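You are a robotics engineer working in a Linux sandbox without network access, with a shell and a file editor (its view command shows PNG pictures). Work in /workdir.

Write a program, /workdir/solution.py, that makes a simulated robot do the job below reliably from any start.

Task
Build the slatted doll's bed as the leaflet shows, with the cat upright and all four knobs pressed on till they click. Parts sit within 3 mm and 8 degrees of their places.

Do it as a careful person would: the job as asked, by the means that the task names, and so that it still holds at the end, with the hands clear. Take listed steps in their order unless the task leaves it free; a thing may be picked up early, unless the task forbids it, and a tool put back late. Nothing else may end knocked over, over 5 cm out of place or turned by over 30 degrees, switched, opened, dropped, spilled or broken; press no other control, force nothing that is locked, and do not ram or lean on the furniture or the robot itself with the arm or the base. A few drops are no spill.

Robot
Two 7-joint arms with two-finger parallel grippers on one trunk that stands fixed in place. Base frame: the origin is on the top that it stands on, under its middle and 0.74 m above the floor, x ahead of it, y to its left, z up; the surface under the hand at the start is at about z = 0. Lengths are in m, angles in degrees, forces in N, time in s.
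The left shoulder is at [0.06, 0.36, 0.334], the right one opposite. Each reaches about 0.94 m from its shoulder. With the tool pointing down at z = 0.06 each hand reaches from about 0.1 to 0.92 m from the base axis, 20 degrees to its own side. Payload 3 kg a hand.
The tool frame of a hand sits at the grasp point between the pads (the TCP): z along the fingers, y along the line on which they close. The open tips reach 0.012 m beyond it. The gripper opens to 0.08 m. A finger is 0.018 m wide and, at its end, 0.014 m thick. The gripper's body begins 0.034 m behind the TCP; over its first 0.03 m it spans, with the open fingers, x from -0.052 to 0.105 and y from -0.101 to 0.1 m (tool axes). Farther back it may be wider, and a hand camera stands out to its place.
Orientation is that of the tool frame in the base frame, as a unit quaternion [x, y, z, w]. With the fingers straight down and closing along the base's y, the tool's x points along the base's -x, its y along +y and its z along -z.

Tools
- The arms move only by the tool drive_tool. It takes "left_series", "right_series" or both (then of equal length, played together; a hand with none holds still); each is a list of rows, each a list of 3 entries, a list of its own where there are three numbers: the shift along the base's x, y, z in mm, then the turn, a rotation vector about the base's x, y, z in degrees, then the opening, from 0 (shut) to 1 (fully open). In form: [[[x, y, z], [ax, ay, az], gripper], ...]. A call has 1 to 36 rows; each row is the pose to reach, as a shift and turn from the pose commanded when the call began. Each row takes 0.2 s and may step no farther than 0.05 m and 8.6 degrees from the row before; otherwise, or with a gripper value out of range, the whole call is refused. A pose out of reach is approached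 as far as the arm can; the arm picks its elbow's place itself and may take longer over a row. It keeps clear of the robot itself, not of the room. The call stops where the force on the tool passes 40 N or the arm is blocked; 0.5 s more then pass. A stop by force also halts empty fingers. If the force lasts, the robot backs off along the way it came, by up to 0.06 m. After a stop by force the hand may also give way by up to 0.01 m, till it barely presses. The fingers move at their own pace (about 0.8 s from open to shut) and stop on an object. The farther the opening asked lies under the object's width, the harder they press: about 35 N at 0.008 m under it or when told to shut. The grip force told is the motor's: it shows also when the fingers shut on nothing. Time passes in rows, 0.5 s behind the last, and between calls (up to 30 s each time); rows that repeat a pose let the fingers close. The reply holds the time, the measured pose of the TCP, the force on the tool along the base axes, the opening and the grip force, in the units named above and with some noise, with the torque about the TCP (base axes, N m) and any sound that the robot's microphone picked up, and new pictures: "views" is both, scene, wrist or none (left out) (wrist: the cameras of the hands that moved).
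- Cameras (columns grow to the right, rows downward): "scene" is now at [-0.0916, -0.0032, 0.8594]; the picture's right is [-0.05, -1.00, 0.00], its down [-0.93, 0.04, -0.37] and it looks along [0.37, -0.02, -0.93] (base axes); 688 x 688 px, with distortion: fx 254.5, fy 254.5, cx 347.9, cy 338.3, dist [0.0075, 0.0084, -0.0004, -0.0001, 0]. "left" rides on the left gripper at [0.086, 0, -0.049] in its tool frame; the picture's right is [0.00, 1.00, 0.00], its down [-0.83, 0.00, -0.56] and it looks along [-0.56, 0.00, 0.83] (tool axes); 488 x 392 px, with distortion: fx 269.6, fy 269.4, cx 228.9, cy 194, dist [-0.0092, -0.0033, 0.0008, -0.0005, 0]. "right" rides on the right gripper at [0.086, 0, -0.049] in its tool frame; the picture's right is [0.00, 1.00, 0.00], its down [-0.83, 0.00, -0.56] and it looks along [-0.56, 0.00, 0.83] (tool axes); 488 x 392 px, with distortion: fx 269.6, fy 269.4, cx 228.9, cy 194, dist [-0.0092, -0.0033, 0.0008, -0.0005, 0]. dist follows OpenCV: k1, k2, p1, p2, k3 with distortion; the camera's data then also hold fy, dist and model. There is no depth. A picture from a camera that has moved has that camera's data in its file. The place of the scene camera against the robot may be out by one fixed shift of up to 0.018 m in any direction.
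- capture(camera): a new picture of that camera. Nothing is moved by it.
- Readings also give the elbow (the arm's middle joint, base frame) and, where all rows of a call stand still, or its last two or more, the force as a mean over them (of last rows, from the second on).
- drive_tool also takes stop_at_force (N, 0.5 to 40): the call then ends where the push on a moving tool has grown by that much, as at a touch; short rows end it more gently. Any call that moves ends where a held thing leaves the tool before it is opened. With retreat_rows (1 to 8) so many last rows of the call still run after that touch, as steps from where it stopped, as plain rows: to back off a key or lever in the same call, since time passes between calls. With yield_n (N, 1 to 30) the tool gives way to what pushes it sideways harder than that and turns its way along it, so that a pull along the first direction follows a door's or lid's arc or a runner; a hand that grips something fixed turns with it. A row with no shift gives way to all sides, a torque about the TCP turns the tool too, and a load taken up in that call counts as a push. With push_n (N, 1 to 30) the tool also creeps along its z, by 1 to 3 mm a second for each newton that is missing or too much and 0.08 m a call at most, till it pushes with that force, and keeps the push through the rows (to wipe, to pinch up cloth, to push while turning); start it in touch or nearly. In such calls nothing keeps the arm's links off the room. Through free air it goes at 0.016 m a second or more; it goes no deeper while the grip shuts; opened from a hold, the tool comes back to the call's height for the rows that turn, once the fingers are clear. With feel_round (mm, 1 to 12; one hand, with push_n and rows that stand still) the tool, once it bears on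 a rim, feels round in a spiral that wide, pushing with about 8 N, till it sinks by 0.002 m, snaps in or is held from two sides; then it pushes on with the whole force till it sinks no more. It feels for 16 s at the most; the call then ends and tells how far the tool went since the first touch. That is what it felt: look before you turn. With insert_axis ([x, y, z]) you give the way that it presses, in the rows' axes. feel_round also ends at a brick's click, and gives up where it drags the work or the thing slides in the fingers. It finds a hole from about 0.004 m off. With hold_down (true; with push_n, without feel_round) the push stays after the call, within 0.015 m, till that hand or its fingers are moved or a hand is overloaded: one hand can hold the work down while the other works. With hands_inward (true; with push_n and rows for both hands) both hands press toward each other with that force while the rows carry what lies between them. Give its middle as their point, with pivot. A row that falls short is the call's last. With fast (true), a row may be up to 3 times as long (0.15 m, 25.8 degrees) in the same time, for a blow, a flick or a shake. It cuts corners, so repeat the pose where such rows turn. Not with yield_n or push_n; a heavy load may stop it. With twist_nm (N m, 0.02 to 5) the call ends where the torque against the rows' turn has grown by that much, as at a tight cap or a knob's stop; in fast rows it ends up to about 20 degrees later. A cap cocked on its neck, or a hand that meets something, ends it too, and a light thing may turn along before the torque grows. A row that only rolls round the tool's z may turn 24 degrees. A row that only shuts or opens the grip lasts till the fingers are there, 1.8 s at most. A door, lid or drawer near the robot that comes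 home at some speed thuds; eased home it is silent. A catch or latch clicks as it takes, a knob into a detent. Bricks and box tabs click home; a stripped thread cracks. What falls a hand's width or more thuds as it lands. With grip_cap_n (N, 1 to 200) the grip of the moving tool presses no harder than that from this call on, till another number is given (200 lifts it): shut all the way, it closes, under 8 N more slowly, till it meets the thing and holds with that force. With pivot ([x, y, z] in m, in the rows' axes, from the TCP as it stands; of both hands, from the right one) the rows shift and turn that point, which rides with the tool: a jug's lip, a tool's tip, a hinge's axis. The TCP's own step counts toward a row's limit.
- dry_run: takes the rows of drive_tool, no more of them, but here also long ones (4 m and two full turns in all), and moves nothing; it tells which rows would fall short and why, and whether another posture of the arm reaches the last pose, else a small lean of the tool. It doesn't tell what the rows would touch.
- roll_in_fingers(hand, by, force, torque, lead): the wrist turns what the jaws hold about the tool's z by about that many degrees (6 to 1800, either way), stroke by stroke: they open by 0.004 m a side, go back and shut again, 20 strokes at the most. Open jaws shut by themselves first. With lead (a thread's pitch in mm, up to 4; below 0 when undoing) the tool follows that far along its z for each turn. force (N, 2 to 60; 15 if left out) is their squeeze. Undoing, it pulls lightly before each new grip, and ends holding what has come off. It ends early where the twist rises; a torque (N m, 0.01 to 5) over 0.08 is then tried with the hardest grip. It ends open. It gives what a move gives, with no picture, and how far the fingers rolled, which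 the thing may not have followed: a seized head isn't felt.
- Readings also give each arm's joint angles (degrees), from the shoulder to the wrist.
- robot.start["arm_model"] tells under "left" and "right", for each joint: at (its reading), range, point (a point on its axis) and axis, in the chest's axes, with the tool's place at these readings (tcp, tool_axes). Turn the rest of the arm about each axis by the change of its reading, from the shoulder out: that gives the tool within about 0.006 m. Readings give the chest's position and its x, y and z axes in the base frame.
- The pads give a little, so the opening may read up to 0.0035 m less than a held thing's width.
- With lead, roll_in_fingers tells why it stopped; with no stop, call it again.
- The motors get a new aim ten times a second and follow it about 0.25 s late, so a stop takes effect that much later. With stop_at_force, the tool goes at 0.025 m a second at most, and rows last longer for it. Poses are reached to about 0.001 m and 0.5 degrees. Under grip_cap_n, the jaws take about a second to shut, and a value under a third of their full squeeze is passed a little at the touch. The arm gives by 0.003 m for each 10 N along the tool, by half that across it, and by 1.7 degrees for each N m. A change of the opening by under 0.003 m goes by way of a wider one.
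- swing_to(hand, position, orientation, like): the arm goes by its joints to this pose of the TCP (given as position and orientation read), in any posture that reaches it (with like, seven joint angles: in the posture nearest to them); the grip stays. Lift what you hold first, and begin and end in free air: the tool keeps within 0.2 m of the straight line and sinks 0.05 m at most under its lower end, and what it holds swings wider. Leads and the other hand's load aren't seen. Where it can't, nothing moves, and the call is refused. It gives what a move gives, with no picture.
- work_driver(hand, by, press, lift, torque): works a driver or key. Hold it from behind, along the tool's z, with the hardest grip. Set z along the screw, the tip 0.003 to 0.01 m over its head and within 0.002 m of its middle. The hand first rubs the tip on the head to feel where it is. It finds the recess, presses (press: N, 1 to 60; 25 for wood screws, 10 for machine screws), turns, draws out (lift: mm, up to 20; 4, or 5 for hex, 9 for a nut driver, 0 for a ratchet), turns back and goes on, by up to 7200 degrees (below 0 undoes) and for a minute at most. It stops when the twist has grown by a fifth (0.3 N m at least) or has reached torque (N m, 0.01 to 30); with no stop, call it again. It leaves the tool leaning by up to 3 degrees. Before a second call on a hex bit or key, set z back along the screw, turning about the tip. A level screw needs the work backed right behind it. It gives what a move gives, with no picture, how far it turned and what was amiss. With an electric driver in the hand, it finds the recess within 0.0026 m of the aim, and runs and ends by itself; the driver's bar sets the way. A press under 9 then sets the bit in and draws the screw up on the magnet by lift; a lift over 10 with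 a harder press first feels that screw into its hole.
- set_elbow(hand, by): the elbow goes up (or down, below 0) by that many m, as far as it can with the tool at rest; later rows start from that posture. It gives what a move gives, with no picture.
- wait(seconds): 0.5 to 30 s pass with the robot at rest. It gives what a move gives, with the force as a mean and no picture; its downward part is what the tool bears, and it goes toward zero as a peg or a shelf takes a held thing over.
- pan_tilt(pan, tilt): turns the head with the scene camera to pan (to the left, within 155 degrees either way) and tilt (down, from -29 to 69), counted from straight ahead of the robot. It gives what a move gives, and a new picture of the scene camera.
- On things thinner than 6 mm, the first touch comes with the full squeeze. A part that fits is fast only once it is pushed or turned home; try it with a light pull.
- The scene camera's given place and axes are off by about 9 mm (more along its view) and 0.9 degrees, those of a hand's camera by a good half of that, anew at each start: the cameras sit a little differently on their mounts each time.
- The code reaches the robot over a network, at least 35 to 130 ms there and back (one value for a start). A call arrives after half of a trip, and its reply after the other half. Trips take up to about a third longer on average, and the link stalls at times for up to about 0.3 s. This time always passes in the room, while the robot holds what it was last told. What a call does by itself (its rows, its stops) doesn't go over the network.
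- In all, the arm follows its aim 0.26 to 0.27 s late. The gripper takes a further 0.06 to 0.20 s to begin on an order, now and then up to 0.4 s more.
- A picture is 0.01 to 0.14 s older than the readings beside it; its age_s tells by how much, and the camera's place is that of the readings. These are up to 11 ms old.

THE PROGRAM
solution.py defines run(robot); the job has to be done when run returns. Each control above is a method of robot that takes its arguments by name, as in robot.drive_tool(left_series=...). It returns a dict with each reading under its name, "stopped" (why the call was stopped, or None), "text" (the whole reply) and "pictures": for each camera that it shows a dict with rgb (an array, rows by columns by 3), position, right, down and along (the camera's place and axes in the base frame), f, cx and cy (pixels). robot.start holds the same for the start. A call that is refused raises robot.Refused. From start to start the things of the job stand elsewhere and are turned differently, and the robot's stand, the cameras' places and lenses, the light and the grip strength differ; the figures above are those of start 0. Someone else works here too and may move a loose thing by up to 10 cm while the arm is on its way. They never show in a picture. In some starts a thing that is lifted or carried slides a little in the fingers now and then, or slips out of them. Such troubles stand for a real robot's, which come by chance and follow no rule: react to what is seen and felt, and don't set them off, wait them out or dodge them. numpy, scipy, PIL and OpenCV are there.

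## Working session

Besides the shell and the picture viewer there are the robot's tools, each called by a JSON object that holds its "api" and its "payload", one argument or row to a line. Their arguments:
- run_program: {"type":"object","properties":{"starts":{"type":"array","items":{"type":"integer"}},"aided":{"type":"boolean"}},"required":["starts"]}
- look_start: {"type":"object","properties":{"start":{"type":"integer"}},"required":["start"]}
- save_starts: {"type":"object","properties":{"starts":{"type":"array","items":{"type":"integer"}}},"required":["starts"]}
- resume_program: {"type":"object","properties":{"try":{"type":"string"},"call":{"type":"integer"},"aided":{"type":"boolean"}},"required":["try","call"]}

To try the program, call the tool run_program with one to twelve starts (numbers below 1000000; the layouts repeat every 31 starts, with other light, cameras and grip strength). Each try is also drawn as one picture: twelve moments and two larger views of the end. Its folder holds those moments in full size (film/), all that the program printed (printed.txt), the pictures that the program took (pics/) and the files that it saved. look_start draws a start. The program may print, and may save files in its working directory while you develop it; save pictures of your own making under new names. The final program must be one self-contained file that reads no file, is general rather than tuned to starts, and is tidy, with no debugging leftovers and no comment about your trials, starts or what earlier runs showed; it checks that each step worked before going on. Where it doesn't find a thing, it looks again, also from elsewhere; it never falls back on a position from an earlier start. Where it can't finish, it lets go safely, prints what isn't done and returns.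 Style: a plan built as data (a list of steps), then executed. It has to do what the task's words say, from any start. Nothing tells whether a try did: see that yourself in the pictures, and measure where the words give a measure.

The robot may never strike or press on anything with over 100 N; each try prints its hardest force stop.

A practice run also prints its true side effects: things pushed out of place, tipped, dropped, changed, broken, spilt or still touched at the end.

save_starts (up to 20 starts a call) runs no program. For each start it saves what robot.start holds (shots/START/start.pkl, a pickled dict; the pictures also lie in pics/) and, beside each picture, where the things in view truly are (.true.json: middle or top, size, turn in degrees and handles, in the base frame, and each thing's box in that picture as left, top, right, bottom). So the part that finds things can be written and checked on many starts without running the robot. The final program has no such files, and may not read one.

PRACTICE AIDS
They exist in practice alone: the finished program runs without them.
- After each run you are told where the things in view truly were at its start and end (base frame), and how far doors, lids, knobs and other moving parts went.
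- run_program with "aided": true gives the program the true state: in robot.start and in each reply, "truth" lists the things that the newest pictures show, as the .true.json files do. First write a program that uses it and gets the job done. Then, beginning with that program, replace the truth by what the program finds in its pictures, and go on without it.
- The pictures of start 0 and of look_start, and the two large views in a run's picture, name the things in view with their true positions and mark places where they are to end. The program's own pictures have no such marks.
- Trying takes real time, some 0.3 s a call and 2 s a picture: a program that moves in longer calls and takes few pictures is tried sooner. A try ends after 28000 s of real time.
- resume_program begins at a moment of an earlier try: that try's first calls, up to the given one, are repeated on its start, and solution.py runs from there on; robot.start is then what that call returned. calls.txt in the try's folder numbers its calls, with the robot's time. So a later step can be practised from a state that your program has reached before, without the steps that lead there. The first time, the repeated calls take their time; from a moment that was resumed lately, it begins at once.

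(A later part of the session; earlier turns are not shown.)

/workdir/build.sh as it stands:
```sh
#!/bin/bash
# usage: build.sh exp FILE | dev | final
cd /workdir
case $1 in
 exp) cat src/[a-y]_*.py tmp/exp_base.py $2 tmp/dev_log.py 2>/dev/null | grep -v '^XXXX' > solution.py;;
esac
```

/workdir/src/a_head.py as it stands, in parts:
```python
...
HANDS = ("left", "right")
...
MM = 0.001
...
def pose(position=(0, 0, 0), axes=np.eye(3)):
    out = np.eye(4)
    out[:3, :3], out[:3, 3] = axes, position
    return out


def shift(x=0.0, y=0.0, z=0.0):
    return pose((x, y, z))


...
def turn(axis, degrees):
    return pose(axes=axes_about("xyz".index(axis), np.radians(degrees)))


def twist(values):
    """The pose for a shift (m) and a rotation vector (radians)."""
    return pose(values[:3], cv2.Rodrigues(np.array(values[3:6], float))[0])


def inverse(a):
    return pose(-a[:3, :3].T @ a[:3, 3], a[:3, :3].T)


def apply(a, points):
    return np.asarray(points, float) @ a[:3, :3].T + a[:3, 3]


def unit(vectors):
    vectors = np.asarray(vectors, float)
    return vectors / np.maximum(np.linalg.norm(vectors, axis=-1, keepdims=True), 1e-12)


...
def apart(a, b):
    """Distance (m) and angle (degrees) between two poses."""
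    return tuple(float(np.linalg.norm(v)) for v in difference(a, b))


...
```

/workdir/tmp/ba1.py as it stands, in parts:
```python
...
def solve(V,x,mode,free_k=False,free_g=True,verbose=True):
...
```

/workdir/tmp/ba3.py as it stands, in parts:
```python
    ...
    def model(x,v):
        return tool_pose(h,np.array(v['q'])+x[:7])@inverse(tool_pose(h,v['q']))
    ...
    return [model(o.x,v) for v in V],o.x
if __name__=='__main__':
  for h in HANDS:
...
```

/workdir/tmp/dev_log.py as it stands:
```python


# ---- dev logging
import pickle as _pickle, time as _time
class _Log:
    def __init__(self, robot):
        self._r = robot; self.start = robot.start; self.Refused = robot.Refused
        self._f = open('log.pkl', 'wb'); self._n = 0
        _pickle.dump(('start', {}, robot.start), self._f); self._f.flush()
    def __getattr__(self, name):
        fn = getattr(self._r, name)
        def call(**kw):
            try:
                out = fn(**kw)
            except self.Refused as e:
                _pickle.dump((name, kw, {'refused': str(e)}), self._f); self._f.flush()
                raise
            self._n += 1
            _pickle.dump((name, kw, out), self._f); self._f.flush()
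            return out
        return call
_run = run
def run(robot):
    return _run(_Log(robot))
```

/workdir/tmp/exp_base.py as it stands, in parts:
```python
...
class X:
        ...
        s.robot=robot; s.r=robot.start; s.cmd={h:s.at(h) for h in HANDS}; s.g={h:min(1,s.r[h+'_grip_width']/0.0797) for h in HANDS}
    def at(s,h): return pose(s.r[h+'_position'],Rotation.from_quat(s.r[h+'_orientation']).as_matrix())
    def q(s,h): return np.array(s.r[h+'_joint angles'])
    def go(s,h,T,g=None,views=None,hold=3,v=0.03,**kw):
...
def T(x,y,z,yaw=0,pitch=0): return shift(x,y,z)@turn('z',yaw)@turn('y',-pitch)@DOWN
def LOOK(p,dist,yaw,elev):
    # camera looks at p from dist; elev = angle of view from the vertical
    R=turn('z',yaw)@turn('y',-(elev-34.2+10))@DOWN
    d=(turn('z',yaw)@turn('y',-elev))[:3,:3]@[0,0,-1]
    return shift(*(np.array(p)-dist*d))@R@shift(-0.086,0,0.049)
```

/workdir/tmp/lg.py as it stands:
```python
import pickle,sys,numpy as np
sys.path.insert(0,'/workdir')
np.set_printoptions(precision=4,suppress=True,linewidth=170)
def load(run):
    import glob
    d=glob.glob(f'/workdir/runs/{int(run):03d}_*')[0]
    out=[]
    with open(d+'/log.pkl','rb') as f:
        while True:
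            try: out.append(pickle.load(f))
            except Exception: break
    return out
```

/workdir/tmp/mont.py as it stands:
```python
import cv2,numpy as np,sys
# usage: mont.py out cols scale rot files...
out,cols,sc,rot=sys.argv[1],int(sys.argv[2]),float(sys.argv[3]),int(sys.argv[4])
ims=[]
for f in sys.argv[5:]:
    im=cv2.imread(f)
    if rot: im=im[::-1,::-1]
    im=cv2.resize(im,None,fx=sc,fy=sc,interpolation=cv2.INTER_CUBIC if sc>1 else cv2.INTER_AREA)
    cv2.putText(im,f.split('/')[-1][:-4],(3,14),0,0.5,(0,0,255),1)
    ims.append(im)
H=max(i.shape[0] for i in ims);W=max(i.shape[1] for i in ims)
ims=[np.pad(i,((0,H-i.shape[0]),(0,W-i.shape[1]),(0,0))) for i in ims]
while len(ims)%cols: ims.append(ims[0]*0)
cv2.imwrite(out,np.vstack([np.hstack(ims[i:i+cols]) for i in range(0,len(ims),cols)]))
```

```bash
cd /workdir
cat > src/c_shape.py <<'E'


# ---------------------------------------------------------------- shapes (given in mm, kept in m)

CORNERS = np.array(list(itertools.product((-1.0, 1.0), repeat=3)))


class Shape:
    """Convex pieces that give outlines, lines that show on faces, and boxes that take up room."""

    def __init__(self):
        self.hulls, self.lines, self.boxes, self.cores = [], [], [], []

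    def room(self, low, high):
        low, high = np.array(low) * MM, np.array(high) * MM
        self.boxes.append((shift(*(low + high) / 2), (high - low) / 2))
        self.cores.append(self.boxes[-1])
        return self

    def block(self, low, high, bevel=0.0):
        self.room(low, high)
        middle, half = self.boxes[-1][0][:3, 3], self.boxes[-1][1]
        inner = half - bevel * MM
        fan = unit([d for d in itertools.product((0, 1), repeat=3) if any(d)]) * bevel * MM
        self.hulls.append(middle + (CORNERS[:, None] * (inner + fan)).reshape(-1, 3))
        for k, s, t in itertools.product(range(3), (-1, 1), (-1, 1)):
            along, first, second = np.roll(np.eye(3), -k, 0) * [[1], [s], [t]]
            centre = middle + (first + second) * (inner + 0.707 * bevel * MM)
            self.lines.append((centre - along * inner, centre + along * inner, first, second))
        return self

    def lathe(self, profile):
        """A convex solid about z, given as (radius, height) pairs."""
        radius, height = np.array(profile, float).T
        widest = radius.max()
        self.room((-widest, -widest, height.min()), (widest, widest, height.max()))
        self.cores[-1] = (self.boxes[-1][0], self.boxes[-1][1] * 0.65)
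        self.hulls.append(np.concatenate([circle(0, 0, z, r) for r, z in profile]) * MM)
        return self

    def line(self, points, face, closed=False):
        points = np.array(points, float) * MM
        for a, b in zip(points, np.roll(points, -1, 0) if closed else points[1:]):
            self.lines.append((a, b, np.array(face, float), np.array(face, float)))
        return self

    def edges(self, eye, focal, spacing=3.0):
        """Points and directions along the edges that show from this eye, some pixels apart."""
        starts, ends = [np.zeros((0, 3))], [np.zeros((0, 3))]
        if self.lines:
            a, b, first, second = (np.array(v) for v in zip(*self.lines))
            to_eye = unit(eye - (a + b) / 2)
            shows = np.minimum((to_eye * first).sum(1), (to_eye * second).sum(1)) > 0.12
            starts.append(a[shows])
            ends.append(b[shows])
        for hull in self.hulls:
            ahead = unit(hull.mean(0) - eye)
            across = unit(np.cross(ahead, np.eye(3)[np.abs(ahead).argmin()]))
            seen = (hull - eye) @ np.array([across, np.cross(ahead, across), ahead]).T
            flat = seen[:, :2] / np.maximum(seen[:, 2:], 0.005) * 1000
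            order = cv2.convexHull(flat.astype(np.float32), returnPoints=False)[:, 0]
            starts.append(hull[order])
            ends.append(hull[np.roll(order, -1)])
        a, b = np.concatenate(starts), np.concatenate(ends)
        pixels = focal * np.linalg.norm(unit(b - eye) - unit(a - eye), axis=1)
        total = np.concatenate([[0], np.cumsum(pixels)])
        marks = np.arange(spacing / 2, total[-1], spacing)
        index = np.searchsorted(total, marks) - 1
        share = (marks - total[index]) / pixels[index]
        return a[index] + share[:, None] * (b - a)[index], unit(b - a)[index]


def circle(x, y, z, radius, count=24):
    angles = np.linspace(0, 2 * np.pi, count, endpoint=False)
    return np.stack([x + radius * np.cos(angles), y + radius * np.sin(angles), np.full(count, float(z))], 1)


def rectangle(x, y, z, half_x, half_y):
    return [(x + a * half_x, y + b * half_y, z) for a, b in ((-1, -1), (1, -1), (1, 1), (-1, 1))]


def placed(boxes, at):
    return [(at @ where, half) for where, half in boxes]


def hidden(points, eye, boxes, slack=0.0):
    """Which of the points lie behind one of the boxes, seen from the eye."""
    if not boxes or not len(points):
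        return np.zeros(len(points), bool)
    where, half = np.array([b[0] for b in boxes]), np.array([b[1] for b in boxes]) + slack
    start = np.einsum("bji,bj->bi", where[:, :3, :3], eye - where[:, :3, 3])[:, None]
    way = (points - eye) @ where[:, :3, :3]
    way = np.where(np.abs(way) < 1e-9, 1e-9, way)
    one, two = (-half[:, None] - start) / way, (half[:, None] - start) / way
    enter, leave = np.minimum(one, two).max(2), np.maximum(one, two).min(2)
    short = 1 - (max(slack, 0) * 2 + 0.5 * MM) / np.linalg.norm(points - eye, axis=1)
    return ((enter < leave) & (enter > 0) & (enter < short)).any(0)


def finger_boxes(opening):
    fingers = Shape()
    for s in (-1, 1):
        for near, far, half_x, top, tip in ((0, 14, 9, -7, 12), (4, 21, 10, -16, -7), (11, 27, 11, -34, -16)):
            ys = sorted((s * (opening / MM / 2 + near), s * (opening / MM / 2 + far)))
            fingers.room((-half_x, ys[0], top), (half_x, ys[1], tip))
    return fingers.boxes


UP = (0, 0, 1)
FRAME_TOP = 50.0
POST_X, POST_Y = 117.0, 72.0
LATH_XS = (-80.0, -40.0, 0.0, 40.0, 80.0)
SLAT_YS = (-40.5, -13.5, 13.5, 40.5)


def frame_shape():
    """The bed frame on the table: x runs from the head to the foot."""
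    shape, z = Shape(), FRAME_TOP
    for s, t in itertools.product((-1, 1), repeat=2):
        x, y = s * POST_X, t * POST_Y
        shape.room((x - 13, y - 13, 0), (x + 13, y + 13, z)).line(rectangle(x, y, z, 6.5, 6.5), UP, True)
        shape.line([(x + 13 * s, y - 13 * t, z), (x + 13 * s, y + 13 * t, z), (x - 13 * s, y + 13 * t, z)], UP)
    for s in (-1, 1):
        shape.room((-104, s * POST_Y - 10, 24), (104, s * POST_Y + 10, z))
        shape.room((s * POST_X - 10, -59, 24), (s * POST_X + 10, 59, z))
        shape.line([(-104, s * 82, z), (104, s * 82, z)], UP)
        for x in (107, 127):
            shape.line([(s * x, -59, z), (s * x, 59, z)], UP)
        shape.line([(x + dx, s * y, z) for x in LATH_XS
                    for dx, y in ((-10.5, 62), (-10.5, 74), (10.5, 74), (10.5, 62))], UP)
    for y in SLAT_YS:
        shape.line(rectangle(-POST_X, y, z, 4.5, 10.5), UP, True)
    return shape.line(rectangle(POST_X, 0, z, 3.5, 52.5), UP, True)
E
cat > src/d_view.py <<'E'


# ---------------------------------------------------------------- pictures and fitting shapes to them

MOUNT = shift(0.086, 0, -0.049) @ turn("y", -34.2) @ turn("z", 90)
TO_LINEAR = ((np.arange(256) / 255) ** 2.2).astype(np.float32)


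class View:
    """A picture with its camera. The mount's error is looked up anew, so a later calibration applies."""

    def __init__(self, name, picture, mount_errors, tool=None, opening=0.08):
        self.name, self.lens, self.mount_errors, self.opening = name, picture, mount_errors, opening
        self.rgb = np.ascontiguousarray(picture["rgb"])
        self.light = TO_LINEAR[self.rgb]
        axes = Rotation.from_matrix(np.array([picture["right"], picture["down"], picture["along"]]).T).as_matrix()
        self.nominal, self.tool = pose(picture["position"], axes), None
        if tool is not None:
            self.tool = pose(tool[:3, 3], axes @ MOUNT[:3, :3].T)
            self.nominal = self.tool @ MOUNT
        self.arm_boxes = [] if tool is None else placed(finger_boxes(opening), self.tool)

    @property
    def camera(self):
        return self.nominal @ twist(self.mount_errors[self.name])

    def project(self, points, camera=None):
        """Pixels of points in the base frame; far outside the picture for points that it can't show."""
        seen = apply(inverse(self.camera if camera is None else camera), points)
        depth = np.maximum(seen[..., 2], 0.005)
        a, b = np.clip(seen[..., 0] / depth, -2, 2), np.clip(seen[..., 1] / depth, -2, 2)
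        a = np.where(seen[..., 2] > 0.005, a, 2.0)
        k1, k2, p1, p2 = self.lens["dist"][:4]
        r2 = a * a + b * b
        bulge = 1 + k1 * r2 + k2 * r2 * r2
        u = self.lens["f"] * (a * bulge + 2 * p1 * a * b + p2 * (r2 + 2 * a * a)) + self.lens["cx"]
        v = self.lens["fy"] * (b * bulge + p1 * (r2 + 2 * b * b) + 2 * p2 * a * b) + self.lens["cy"]
        return np.stack([u, v], -1)

    def inside(self, pixels, border=2):
        height, width = self.rgb.shape[:2]
        return ((pixels >= border) & (pixels < [width - 1 - border, height - 1 - border])).all(-1)


def sample(image, pixels, method=cv2.INTER_LINEAR):
    """The image's values at a two-dimensional array of pixels."""
    pixels = pixels.astype(np.float32)
    return cv2.remap(image, pixels[..., 0], pixels[..., 1], method, borderMode=cv2.BORDER_REPLICATE)


def visible_edges(view, shape, at, blockers, spacing=3.0):
    """Edge points (in the shape's axes) that the view shows, their pixels and their normals in the picture."""
    eye = view.camera[:3, 3]
    own_eye = apply(inverse(at), eye)
    points, tangents = shape.edges(own_eye, view.lens["f"], spacing)
    world = apply(at, points)
    pixels = view.project(world)
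    run = view.project(apply(at, points + 1e-4 * tangents)) - pixels
    keep = view.inside(pixels) & (np.abs(run).max(1) > 0)
    keep[keep] = ~hidden(points[keep], own_eye, shape.cores, -0.4 * MM)
    keep[keep] = ~hidden(world[keep], eye, view.arm_boxes + list(blockers), 0.7 * MM)
    run = unit(run[keep])
    return points[keep], pixels[keep], np.stack([-run[:, 1], run[:, 0]], 1)


def contrast_across(view, pixels, normals, reach):
    """The change of colour at quarter pixels along each normal, up to reach to both sides."""
    steps = np.arange(-reach - 1.0, reach + 1.01, 0.25)
    lines = pixels[:, None] + steps[None, :, None] * normals[:, None]
    along = normals[:, None, ::-1] * [1, -1]
    profile = sum(sample(view.light, lines + k * along, cv2.INTER_CUBIC) for k in (-1, 0, 1)) / 3
    profile /= np.sqrt(np.maximum(profile.mean(1, keepdims=True), 0) + 0.01)
    return steps[2:-2], np.linalg.norm(profile[:, 4:] - profile[:, :-4], axis=2)


def match_edges(view, pixels, normals, reach):
    """How far along its normal each point's edge is in the picture, and how much that is worth (0 to 1)."""
    steps, change = contrast_across(view, pixels, normals, reach)
    middle = change[:, 2:-2]
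    peaks = (middle >= change[:, 1:-3]) & (middle >= change[:, 3:-1])
    merit = peaks * np.sqrt(middle) * np.exp(-0.7 * (steps[2:-2] / reach) ** 2)
    rows, best = np.arange(len(pixels)), merit.argmax(1) + 2
    before, top, after = change[rows, best - 2], change[rows, best], change[rows, best + 2]
    offset = steps[best] + np.clip(0.25 * (before - after) / np.minimum(before - 2 * top + after, -1e-6), -0.3, 0.3)
    return offset, np.clip((top - 0.015) / 0.06, 0, 1) * (merit.max(1) > 0)


def fit(model, spread, reaches=(3.0, 2.0, 1.5)):
    """Fits parameters, expected at zero with this spread, to the edges in pictures.

    model(values) lists (view, camera pose, shape, its pose, boxes in the way).
    Returns the values, their covariance and the share of the edges that the pictures bear out.
    """
    spread = np.array(spread, float)
    values, information, agreement = np.zeros(len(spread)), np.eye(len(spread)), 0.0
    for reach in reaches:
        matches = []
        for view, camera, shape, at, blockers in model(values * spread):
            seen_at = view.camera @ inverse(camera) @ at
            points, pixels, normals = visible_edges(view, shape, seen_at, placed(blockers, seen_at @ inverse(at)))
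            offset, worth = match_edges(view, pixels, normals, reach) if len(points) else (np.zeros(0),) * 2
            matches.append((points, pixels + offset[:, None] * normals, normals, worth))
        worth = np.concatenate([m[3] for m in matches])
        if worth.sum() < 6:
            return values * spread, np.diag(spread ** 2), 0.0

        def misses(x):
            return np.concatenate([((view.project(apply(at, points), camera) - aim) * normals).sum(1)
                                   for (view, camera, _, at, _), (points, aim, normals, _) in
                                   zip(model(x * spread), matches)])

        miss = misses(values)
        slopes = np.stack([misses(values + 1e-3 * e) - miss for e in np.eye(len(values))], 1) / 1e-3
        step = np.zeros(len(values))
        for scale in np.geomspace(reach / 2, reach / 5, 6):
            weight = worth / (1 + ((miss + slopes @ step) / scale) ** 2) ** 1.5
            information = (slopes.T * weight) @ slopes + np.eye(len(values))
            step = -np.linalg.solve(information, slopes.T @ (weight * miss) + values)
        values = values + step
        agreement = float((np.sqrt(worth) * (np.abs(miss + slopes @ step) < 0.8)).mean())
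    return values * spread, np.linalg.inv(information) * np.outer(spread, spread), agreement
E
cat > tmp/vis.py <<'E'
import sys; sys.path.insert(0,'/workdir/tmp')
from lg import *
import glob
exec(''.join(open(f).read() for f in sorted(glob.glob('/workdir/src/[a-y]_*.py'))))
ERR0={'left':np.array([.58,-1.27,-3.13,6.15,6.29,2.37])*1e-3,'right':np.array([3.28,2.08,-2.14,8.83,3.01,0])*1e-3,'scene':np.zeros(6)}
def getviews(run,err,scene=False):
    V=[];last=None
    for i,(n,kw,r) in enumerate(load(run)):
        if 'left_position' in r: last=r
        for h,p in r.get('pictures',{}).items():
            if h=='scene':
                if not scene: continue
                v=View(h,p,err)
            else: v=View(h,p,err,pose(last[h+'_position'],Rotation.from_quat(last[h+'_orientation']).as_matrix()),last[h+'_grip_width'])
            v.call=i; v.r=last; V.append(v)
    return V
def draw(v,items,sc=4,crop=True,pad=14,gain=1.0,size=None,rot=True,boxes=()):
    im=cv2.resize(np.clip(v.rgb[...,::-1]*gain,0,255).astype('u1'),None,fx=sc,fy=sc,interpolation=cv2.INTER_CUBIC); allp=[]
    for it in items:
        shape,at=it[:2]; bl=it[2] if len(it)>2 else []
        P,uv,n=visible_edges(v,shape,at,bl); allp.append(uv)
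        for u in uv: cv2.circle(im,tuple(int(round(c*4)) for c in (u+0.5)*sc-0.5),4,(0,0,255),-1,cv2.LINE_AA,2)
    for w,h in boxes:
        c=(v.project(apply(w,CORNERS*h))+0.5)*sc-0.5
        for i in range(8):
            for b in (1,2,4):
                if not i&b: cv2.line(im,tuple(int(a) for a in c[i]),tuple(int(a) for a in c[i|b]),(0,255,0),1,cv2.LINE_AA)
    if crop:
        allp=np.concatenate(allp)
        if len(allp)==0: return None
        lo=np.maximum(allp.min(0)-pad,0)*sc; hi=(allp.max(0)+pad)*sc
        im=im[int(lo[1]):int(hi[1]),int(lo[0]):int(hi[0])]
    if size: 
        k=size/max(im.shape[:2]); im=cv2.resize(im,None,fx=k,fy=k,interpolation=cv2.INTER_AREA if k<1 else cv2.INTER_CUBIC)
    return np.ascontiguousarray(im[::-1,::-1]) if rot and v.name!='scene' else im
def sheet(ims,cols,out='/workdir/tmp/a.png'):
    ims=[i for i in ims if i is not None]
    H=max(i.shape[0] for i in ims);W=max(i.shape[1] for i in ims)
    ims=[np.pad(i,((0,H-i.shape[0]),(0,W-i.shape[1]),(0,0))) for i in ims]
    while len(ims)%cols: ims.append(ims[0]*0)
    cv2.imwrite(out,np.vstack([np.hstack(ims[i:i+cols]) for i in range(0,len(ims),cols)]))
E
cat > tmp/e2.py <<'E'
def run(robot):
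    x=X(robot)
    x.go('right',T(0.42,-0.36,0.36))
    x.go('left',T(0.42,0.3,0.36))
    def look(h,*a):
        Tt=LOOK(*a); print(Tt[:3,3])
        x.go(h,Tt,views='wrist')
    P=(0.474,0.4,0.05)
    for a in [(0.2,0,20),(0.2,60,35),(0.19,120,40),(0.2,170,40)]: look('left',P,*a)
    x.go('left',T(0.5,0.45,0.25,170))
    look('left',(0.33,0.33,0.04),0.3,170,40)
    x.go('left',T(0.45,0.4,0.3,90))
    x.go('left',T(0.45,0.3,0.3,0))
    for a in [(0.27,0,5),(0.27,-60,10)]: look('left',(0.36,0.33,0.02),*a)
    x.go('left',T(0.42,0.5,0.36,20))
    x.go('right',T(0.42,-0.1,0.33))
    for a in [(0.27,90,30),(0.27,50,40),(0.3,120,35)]: look('right',(0.35,0.33,0.04),*a)
    x.go('right',T(0.3,0.1,0.25,90))
    look('right',(0.187,0.266,0.04),0.17,90,55)
    x.go('right',T(0.3,0.1,0.25,90))
    x.go('right',T(0.35,0,0.25,0))
    for a in [(0.16,0,35),(0.17,40,45)]: look('right',(0.465,-0.03,0.015),*a)
    x.go('right',T(0.4,-0.15,0.25,0))
    for a in [(0.16,0,20),(0.16,-50,45),(0.17,60,40)]: look('right',(0.36,-0.27,0.01),*a)
    for a in [(0.17,0,20),(0.17,-60,40),(0.17,60,40)]: look('right',(0.45,-0.26,0.01),*a)
    x.go('right',T(0.4,-0.15,0.3,0))
E
./build.sh exp tmp/e2.py; python3 - <<'E'
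import sys; sys.path.insert(0,'/workdir/tmp')
from vis import *
import time
print(MOUNT)
err={'left':np.zeros(6),'right':np.zeros(6)}
V=getviews(5,err)[2:24]; FR=frame_shape(); F=shift(0.315,0.071,0)@turn('z',-93)
for h in HANDS:
    err[h]=ERR0[h]*0.8
    VV=[v for v in V if v.name==h]
    t=time.time()
    x,cov,ag=fit(lambda x:[(v,v.nominal@twist(err[h]+x[:6]),FR,F@twist([x[6],x[7],0,0,0,x[8]]),[]) for v in VV],[.004]*3+[.01]*3+[.005,.005,.03])
    print((err[h]+x[:6])*1000,(F@twist([x[6],x[7],0,0,0,x[8]]))[:3,3],np.degrees(x[8])-93,np.sqrt(np.diag(cov))*1000,ag,time.time()-t)
E
```

```text
[[ 0.     -0.8271 -0.5621  0.086 ]
 [ 1.      0.      0.      0.    ]
 [ 0.     -0.5621  0.8271 -0.049 ]
 [ 0.      0.      0.      1.    ]]
[ 0.6296 -1.2265 -3.1199  6.2557  6.1179  2.2163] [0.3154 0.0712 0.    ] -93.13747486310564 [0.1306 0.1159 0.0336 0.4135 0.7012 2.0728 0.0196 0.0222 2.1441] 0.9800584316253662 0.16292023658752441
[ 3.2639  2.0534 -2.1502  8.7141  3.1472 -0.3903] [0.3153 0.0712 0.    ] -93.34957602748689 [0.1243 0.1154 0.035  0.4136 0.7025 2.2215 0.0203 0.0219 2.2958] 0.9685607552528381 0.15895700454711914
```

{"api": "run_program", "payload": {
  "starts": [0]
}}

```text
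start 0: the program ran to its end; ended at 108 s after 31 calls; force stops 0; side effects: none; picture: runs/006_start0/film.png
truly, at the start (base frame, m): doll bed frame middle [0.315, 0.071, 0.025], turned -93.0 degrees; bed lath middle [0.301, -0.094, 0.006], turned -90.0 degrees; bed lath middle [0.286, -0.163, 0.006], turned -95.0 degrees; bed lath middle [0.305, -0.217, 0.006], turned -90.0 degrees; bed lath middle [0.129, -0.014, 0.006], turned 0.0 degrees; bed lath middle [0.146, -0.214, 0.006], turned 174.0 degrees; headboard slat middle [0.346, 0.407, 0.06], turned -85.0 degrees; headboard slat middle [0.35, 0.356, 0.06], turned -85.0 degrees; headboard slat middle [0.354, 0.304, 0.06], turned -85.0 degrees; headboard slat middle [0.358, 0.252, 0.06], turned -85.0 degrees; footboard panel middle [0.29, 0.327, 0.04], turned -85.0 degrees; tall bed post middle [0.407, 0.412, 0.069], turned -85.0 degrees; tall bed post middle [0.412, 0.361, 0.069], turned -85.0 degrees; head rail middle [0.425, -0.178, 0.008], turned -170.0 degrees; short bed post middle [0.474, 0.4, 0.043], turned -10.0 degrees; short bed post middle [0.187, 0.266, 0.043], turned -83.0 degrees
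truly, at the end (base frame, m): doll bed frame middle [0.315, 0.071, 0.025], turned -93.0 degrees; bed lath middle [0.301, -0.094, 0.006], turned -90.0 degrees; bed lath middle [0.286, -0.163, 0.006], turned -95.0 degrees; bed lath middle [0.305, -0.217, 0.006], turned -90.0 degrees; bed lath middle [0.129, -0.014, 0.006], turned 0.0 degrees; bed lath middle [0.146, -0.214, 0.006], turned 174.0 degrees; headboard slat middle [0.346, 0.407, 0.06], turned -85.0 degrees; headboard slat middle [0.35, 0.356, 0.06], turned -85.0 degrees; headboard slat middle [0.354, 0.304, 0.06], turned -85.0 degrees; headboard slat middle [0.358, 0.252, 0.06], turned -85.0 degrees; footboard panel middle [0.29, 0.327, 0.04], turned -85.0 degrees; tall bed post middle [0.407, 0.412, 0.069], turned -85.0 degrees; tall bed post middle [0.412, 0.361, 0.069], turned -85.0 degrees; head rail middle [0.425, -0.178, 0.008], turned -170.0 degrees; short bed post middle [0.474, 0.4, 0.043], turned -10.0 degrees; short bed post middle [0.187, 0.266, 0.043], turned -83.0 degrees
2.4  33.5] None [-0.2, -0.2, 0.9] 0.0797
right [0.3  0.1  0.25] err [-2.4 -0.5  1.1] [-0.16  0.16  0.16] [-23.3  16.2  87.8 129.7 -20.7  51.8 -12.6] None [0.6, 0.3, -0.6] 0.0797
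right [0.35 0.   0.25] err [-2.4 -0.9 -0.2] [-0.11  0.11 -0.  ] [-66.9  17.2 118.7 140.7 -19.9  49.6  66.1] None [-0.2, 0.1, -0.1] 0.0797
[ 0.4669 -0.03    0.114 ]
right [ 0.4669 -0.03    0.114 ] err [-1.3862  0.     -0.047 ] [-0.26  0.47  0.32] [-87.2 -25.2 131.8 136.7  29.9  21.6  20.8] None [-0.7, 0.9, 0.2] 0.0797
[ 0.4478 -0.0444  0.1199]
right [ 0.4478 -0.0444  0.1199] err [-1.0307  0.0067 -0.1409] [-0.3   0.2   0.06] [-116.5  -14.5  164.7  145.3   51.4    0.6  -42.1] None [0.7, -0.3, -0.2] 0.0797
right [ 0.4  -0.15  0.25] err [ 0.   0.  -0.2] [-0.    0.    0.34] [-98.7  28.7 129.7 150.9 -28.   51.9  52.6] None [-0.7, -0.2, 0.4] 0.0797
[ 0.3875 -0.27    0.1052]
right [ 0.3875 -0.27    0.1052] err [-1.7572 -1.1     0.9161] [-0.11  0.04  0.23] [-93.9  13.1 101.1 163.5 -28.7  26.4  34.4] None [0.2, 0.0, -0.5] 0.0797
[ 0.3501 -0.2582  0.1079]
right [ 0.3501 -0.2582  0.1079] err [ 3.4615 -1.7525  1.2302] [1.42 3.04 5.04] [-147.6    8.9  163.4  170.   -60.9   21.4  118.4] None [0.4, 0.1, -0.6] 0.0797
[ 0.3534 -0.2814  0.1165]
right [ 0.3534 -0.2814  0.1165] err [ 0.6907  9.9154 -2.895 ] [ -2.13  -1.08 -52.55] [-142.5    8.4  142.1  170.6  -86.5    5.1   77.2] stopped in row 12 (right hand): the arm was blocked (arm near the robot's body); the commanded pose is now the measured one [-0.8, -0.2, 0.7] 0.0797
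t: 92.7
left_position: [0.4203, 0.5001, 0.3588]
left_orientation: [-0.173, 0.985, 0.0, -0.001]
left_ft_force: [-0.1, 0.6, -0.8]
left_ft_torque: [-0.02, 0.02, 0.02]
left_grip_width: 0.0798
left_finger_force: 0.1
left_joint angles: [-85.1, -52.1, 51.6, 141.3, 38.8, 80.1, -35.3]
left_elbow: [0.1032, 0.
[ 0.474  -0.26    0.1146]
right [ 0.474  -0.26    0.1146] err [1.0631 0.8    1.8191] [-0.   -0.07 -0.11] [-107.6  -11.1  123.9  148.    20.2   31.4   -1.2] None [0.3, 0.4, 0.4] 0.0797
[ 0.4434 -0.2486  0.1165]
right [ 0.4434 -0.2486  0.1165] err [0.1907 0.1846 0.805 ] [ 0.09  0.2  -0.14] [-69.8 -24.   99.5 157.1  23.5  20.6  68.5] None [-0.2, 1.1, -0.3] 0.0797
[ 0.4434 -0.2714  0.1165]
right [ 0.4434 -0.2714  0.1165] err [-0.2093  0.0154 -0.695 ] [ 0.13  0.08 -0.02] [-131.9   -0.8  149.3  159.2   53.6   13.9  -94.2] None [-0.4, 0.0, 0.2] 0.0797
right [ 0.4  -0.15  0.3 ] err [1.4 0.4 1.1] [ 0.    0.23 -0.23] [-115.6   27.4  148.5  147.3  -16.4   57.8   45. ] None [0.0, 0.3, -0.3] 0.0797
```

```bash
cd /workdir; P=runs/006_start0/pics; python3 tmp/mont.py tmp/a.png 4 1 1 $(ls $P/*.png | tail -n +4)
```

```text
(no output)
```

View /workdir/tmp/a.png

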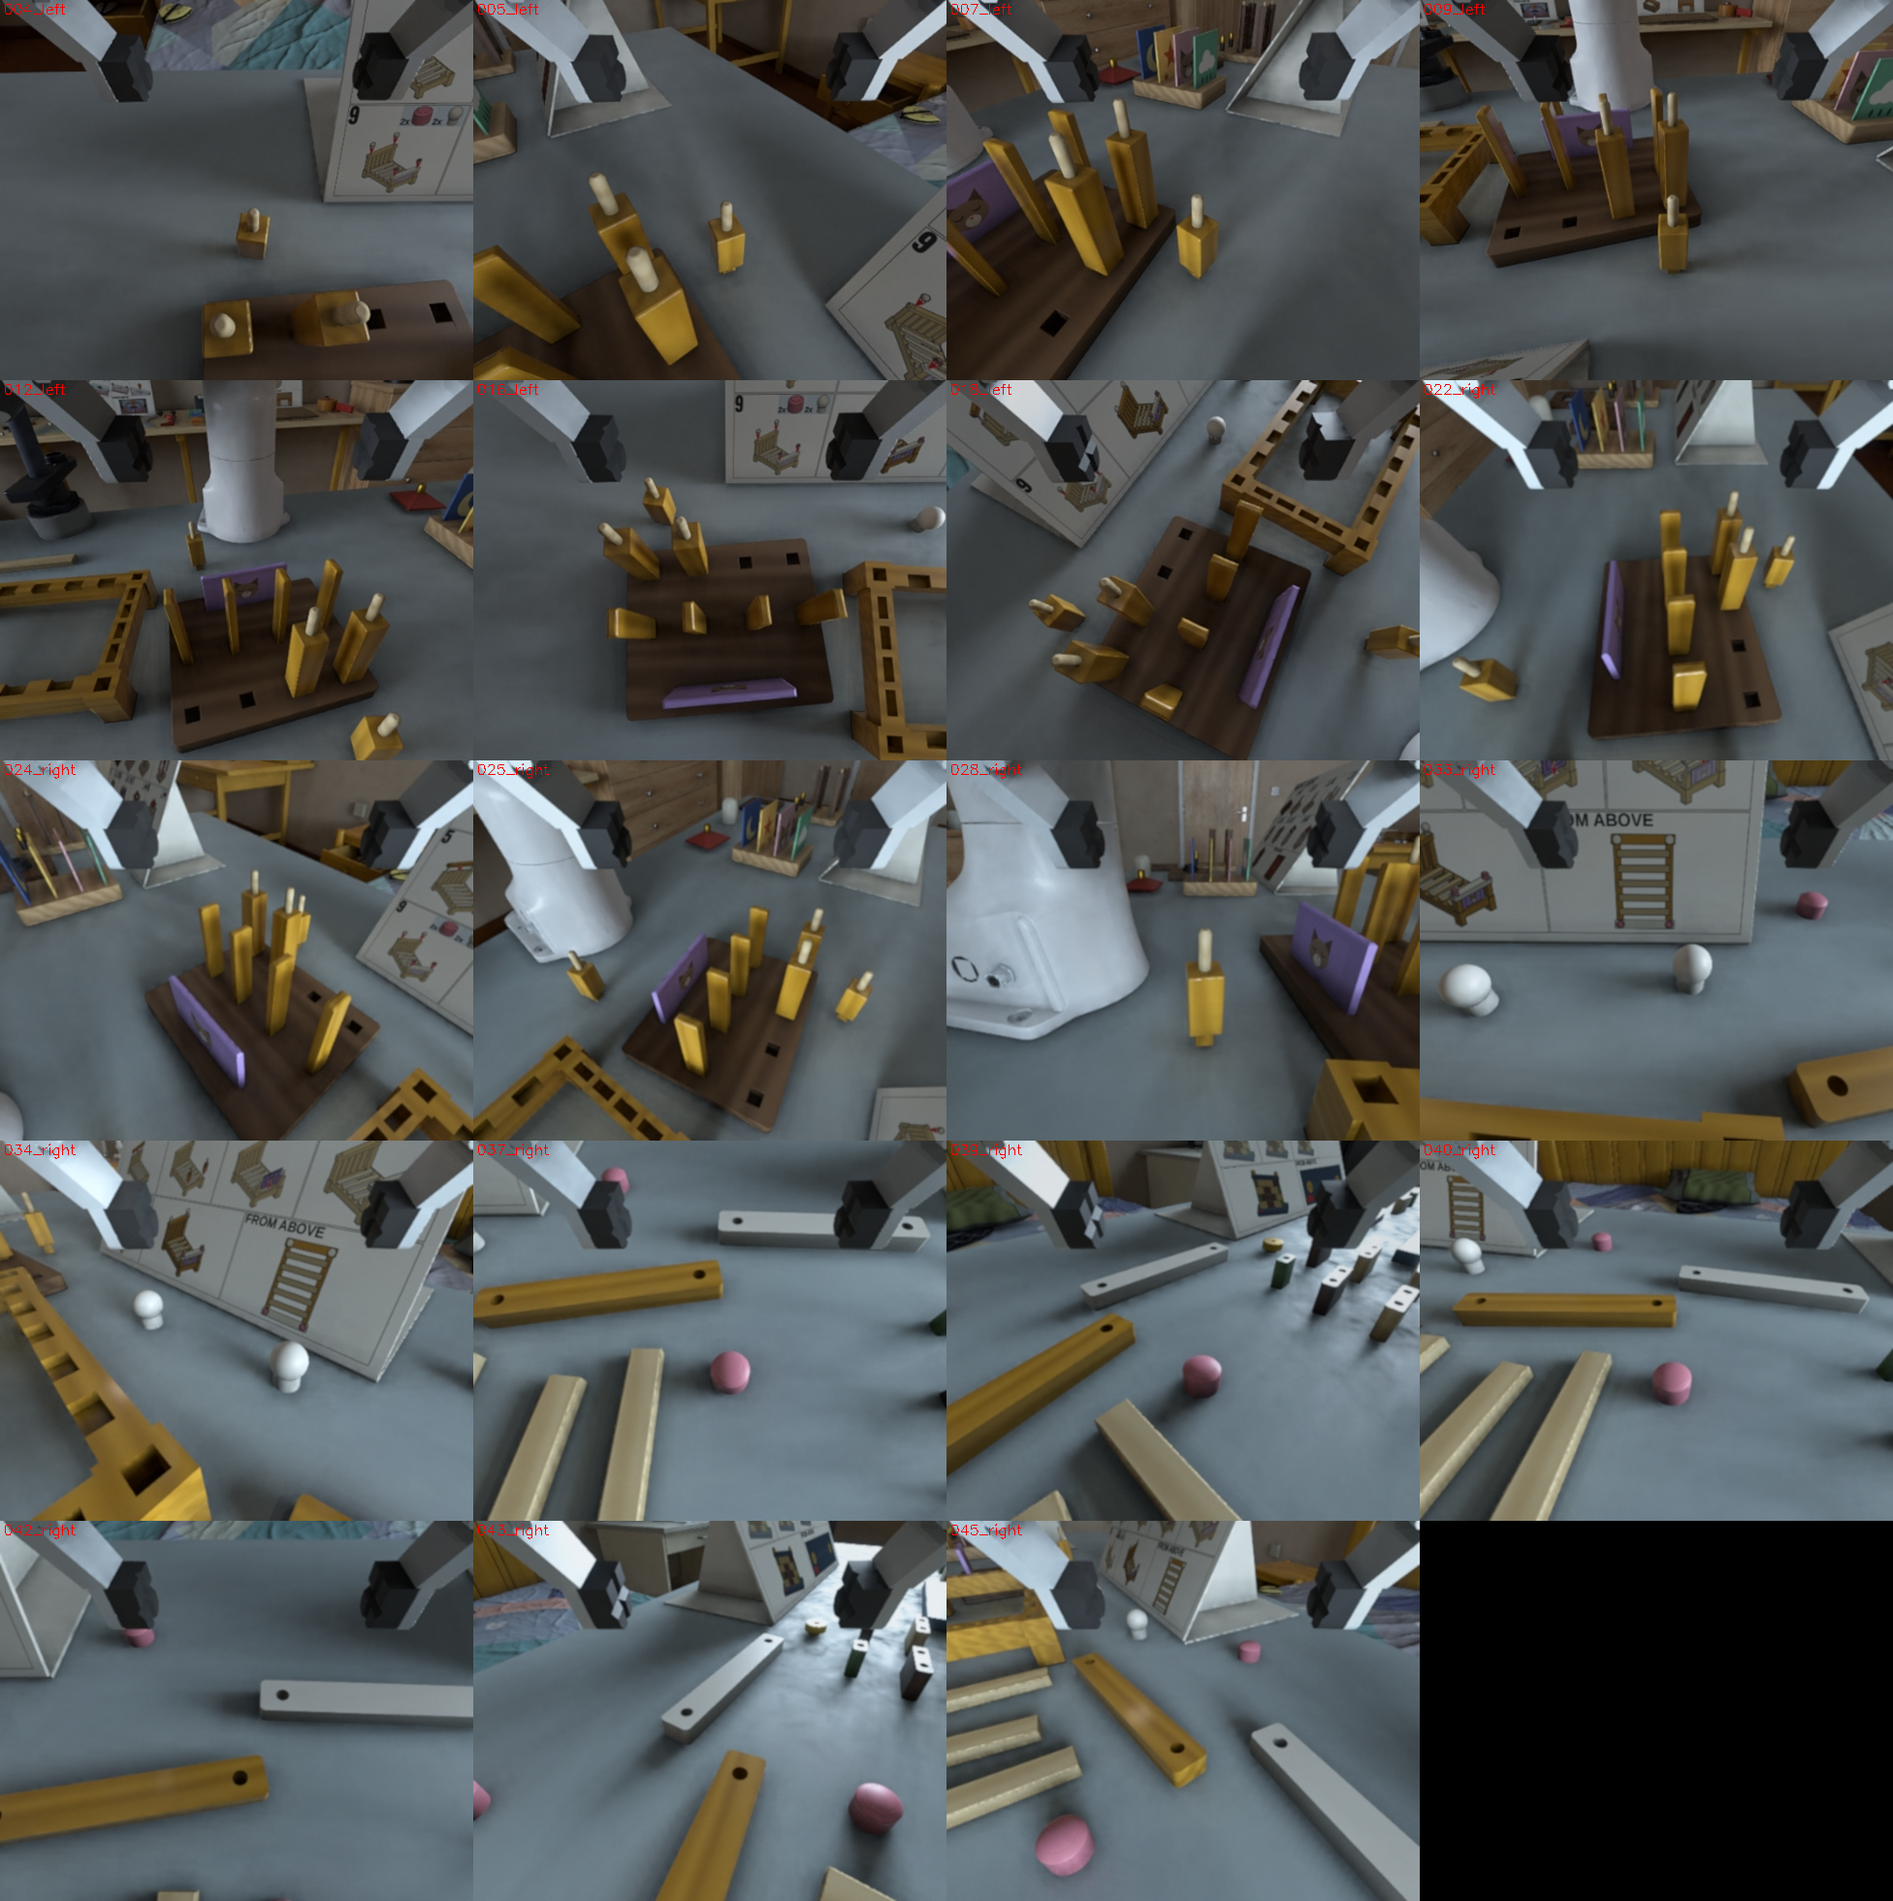

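```bash
cd /workdir; cat > tmp/dims.py <<'E'
import sys; sys.path.insert(0,'/workdir/tmp')
from vis import *
V=getviews(5,ERR0)[2:24]+getviews(6,ERR0)[2:]
def fitdims(make,g,ats,free,spread=2.0,name='',blk=(),maxd=0.33,reaches=(6,4,3,2,2,1.5,1.5)):
    """ats list of poses; free = twist indexes"""
    keys=list(g); gv=np.array([g[k] for k in keys],float); ats=list(ats)
    for reach in reaches:
        shape=make(**dict(zip(keys,gv))); M=[]
        for j,at in enumerate(ats):
            others=[b for k,a in enumerate(ats) if k!=j for b in placed(shape.boxes,a)]+list(blk)
            for v in V:
                if np.linalg.norm(v.camera[:3,3]-at[:3,3])>maxd: continue
                P,uv,n=visible_edges(v,shape,at,others)
                if len(P)<10: continue
                off,w=match_edges(v,uv,n,reach)
                # sensitivity to dims: nearest edge of the perturbed shape
                cols=[]
                eye=apply(inverse(at),v.camera[:3,3])
                for i in range(len(keys)):
                    g2=gv.copy(); g2[i]+=0.15
                    P2,T2=make(**dict(zip(keys,g2))).edges(eye,270,0.7)
                    from scipy.spatial import cKDTree
                    _,k=cKDTree(P2).query(P)
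                    cols.append(((v.project(apply(at,P2[k]))-uv)*n).sum(1)/0.15)
                pc=np.zeros((len(P),len(free)*len(ats)))
                for a,f in enumerate(free):
                    e=np.zeros(6); e[f]=1e-5*(1 if f<3 else 17.45)
                    pc[:,j*len(free)+a]=((v.project(apply(at@twist(e),P))-uv)*n).sum(1)/1e-2
                M.append((np.c_[np.array(cols).T.reshape(len(P),-1),pc],off,w))
        J=np.concatenate([m[0] for m in M]);off=np.concatenate([m[1] for m in M]);w=np.concatenate([m[2] for m in M])
        d=np.zeros(J.shape[1])
        for sc in np.geomspace(reach/2,reach/5,8):
            ww=w/(1+((J@d-off)/sc)**2)**1.5
            d=np.linalg.solve((J.T*ww)@J+np.eye(len(d))*3,J.T@(ww*off))
        gv+=d[:len(keys)]
        for j in range(len(ats)):
            e=np.zeros(6); e[list(free)]=d[len(keys)+j*len(free):][:len(free)]; ats[j]=ats[j]@twist(e*np.array([1,1,1,17.45,17.45,17.45])*1e-3)
    print(name,{k:round(float(x),2) for k,x in zip(keys,gv)},'agree',(np.abs(J@d-off)<0.8).mean().round(2))
    for at in ats: print('   ',(at[:3,3]*1000).round(2),Rotation.from_matrix(at[:3,:3]).as_euler('ZYX',degrees=True).round(2))
    return make(**dict(zip(keys,gv))),ats
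def at(x,y,z=0,yaw=0): return shift(x/1e3,y/1e3,z/1e3)@turn('z',yaw)
def post(a,t,h1,h2,r,h3,b=1.0,c=2.0):
    return Shape().block((-t,-t,0),(t,t,h1+1),0.3).block((-a,-a,h1),(a,a,h2),b).lathe([(r,h2-1),(r,h3-c),(r-c*0.7,h3)])
def bar(w,l,h,b): return Shape().block((-w,-l,0),(w,l,h),b)
def rail(w,l,h,r,p,b=1.2):
    s=bar(w,l,h,b)
    for y in (-p,p): s.line(circle(0,y,h,r),UP,True)
    return s
def ball(rn,hn,R,zc):
    a=np.radians(np.linspace(-60,90,11))
    return Shape().lathe([(rn,0),(rn,hn)]).lathe(list(zip(R*np.cos(a)+1e-3,zc+R*np.sin(a))))
def cap(r,h1,r2,h2): return Shape().lathe([(r,0),(r,h1),(r2,h2)])
def holder(a,b,h,hx,hy,hp,m):
    s=Shape().block((-a,-b,0),(a,b,h),1.5)
    for x in (hx,hx-hp): s.line(rectangle(x,hy,h,m,m),UP,True)
    return s
if __name__=='__main__':
    FR=placed(frame_shape().boxes,at(315.33,71.2,0,-93.26))
    ims=[]
    def show(S,A,n=2):
        for a in A[:1]:
            vs=sorted([v for v in V if v.inside(v.project(a[:3,3]),30)],key=lambda v:np.linalg.norm(v.camera[:3,3]-a[:3,3]))
            for v in vs[:n]: ims.append(draw(v,[(S,a)],sc=6,size=480,gain=1.4))
    S,A=fitdims(post,dict(a=11,t=6,h1=12,h2=58,r=4,h3=86),[at(187,266,0,-83),at(474,400,0,-10)],(0,1,5),name='short'); show(S,A)
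    S,A=fitdims(post,dict(a=11,t=6,h1=12,h2=98,r=4,h3=126),[at(407,412,6,-85),at(412,361,6,-85)],(0,1,3,4,5),name='tall'); show(S,A)
    S,A=fitdims(bar,dict(w=10,l=73.5,h=11,b=1),[at(301,-94,0,-90),at(286,-163,0,-95),at(305,-217,0,-90)],(0,1,5),name='lath',blk=FR); show(S,A[2:])
    S,A=fitdims(rail,dict(w=13,l=88,h=16,r=4.5,p=72),[at(425,-178,0,-170)],(0,1,5),name='head rail',blk=FR); show(S,A)
    S,A=fitdims(rail,dict(w=13,l=88,h=16,r=4.5,p=72),[at(492,-372,0,-2)],(0,1,5),name='foot rail',reaches=(14,12,8,6,4,3,2,2,1.5)); show(S,A)
    S,A=fitdims(ball,dict(rn=8,hn=12,R=12,zc=22),[at(462,-25),at(444,116)],(0,1),name='ball',reaches=(14,12,8,6,4,3,2,2,1.5),blk=FR); show(S,A)
    S,A=fitdims(cap,dict(r=12,h1=15,r2=8,h2=19),[at(360,-268)],(0,1),name='cap',reaches=(14,12,8,6,4,3,2,2,1.5)); show(S,A)
    S,A=fitdims(lambda w,l,h:bar(w,l,h,1),dict(w=4,l=10,h=107),[at(346,407,6,-85),at(350,356,6,-85),at(354,304,6,-85),at(358,252,6,-85)],(0,1,3,4,5),name='slat'); show(S,A[3:],1)
    S,A=fitdims(lambda w,l,h:bar(w,l,h,1),dict(w=52,l=3,h=67),[at(290,327,6,-85)],(0,1,3,4,5),name='panel'); show(S,A,1)
    sheet(ims,4)
E
time python3 tmp/dims.py
```

```text
short {'a': 10.79, 't': 5.39, 'h1': 15.1, 'h2': 60.12, 'r': 4.0, 'h3': 84.96} agree 0.85
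    [186.82 267.03   0.  ] [-82.83   0.     0.  ]
    [473.87 400.64   0.  ] [-8.79  0.    0.  ]
tall {'a': 10.81, 't': 4.62, 'h1': 15.6, 'h2': 99.99, 'r': 3.8, 'h3': 125.75} agree 0.83
    [407.49 412.77   6.  ] [-83.28   0.     0.21]
    [411.85 360.82   6.  ] [-85.07   0.15   0.19]
lath {'w': 10.13, 'l': 73.08, 'h': 12.36, 'b': 2.82} agree 0.79
    [301.31 -94.13   0.  ] [-90.42   0.     0.  ]
    [ 287.13 -163.      0.  ] [-94.7   0.    0. ]
    [ 305.78 -216.81    0.  ] [-90.32   0.     0.  ]
head rail {'w': 13.4, 'l': 88.24, 'h': 16.55, 'r': 4.77, 'p': 72.0} agree 0.92
    [ 425.15 -177.74    0.  ] [-170.4    0.     0. ]
foot rail {'w': 13.47, 'l': 86.14, 'h': 16.35, 'r': 13.91, 'p': 71.47} agree 0.84
    [ 493.45 -367.95    0.  ] [-2.6  0.   0. ]
ball {'rn': 9.74, 'hn': 12.18, 'R': 9.98, 'zc': 26.55} agree 0.64
    [468.76 -24.63   0.  ] [0. 0. 0.]
    [451.78 105.94   0.  ] [0. 0. 0.]
cap {'r': 11.98, 'h1': 14.2, 'r2': 7.73, 'h2': 18.29} agree 0.92
    [ 363.02 -271.29    0.  ] [0. 0. 0.]
slat {'w': 4.04, 'l': 10.32, 'h': 106.2} agree 0.78
    [345.15 408.16   6.  ] [-84.02   0.46  -0.01]
    [350.2  355.95   6.  ] [-85.99   0.13   0.2 ]
    [354.33 303.49   6.  ] [-85.99  -0.11   0.16]
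    [358.5  251.87   6.  ] [-85.49  -0.04   0.11]
panel {'w': 51.67, 'l': 2.96, 'h': 66.4} agree 0.79
    [288.67 326.69   6.01] [-85.1   -0.19  -1.33]
real	0m4.662s
user	0m5.296s
sys	0m0.247s
```

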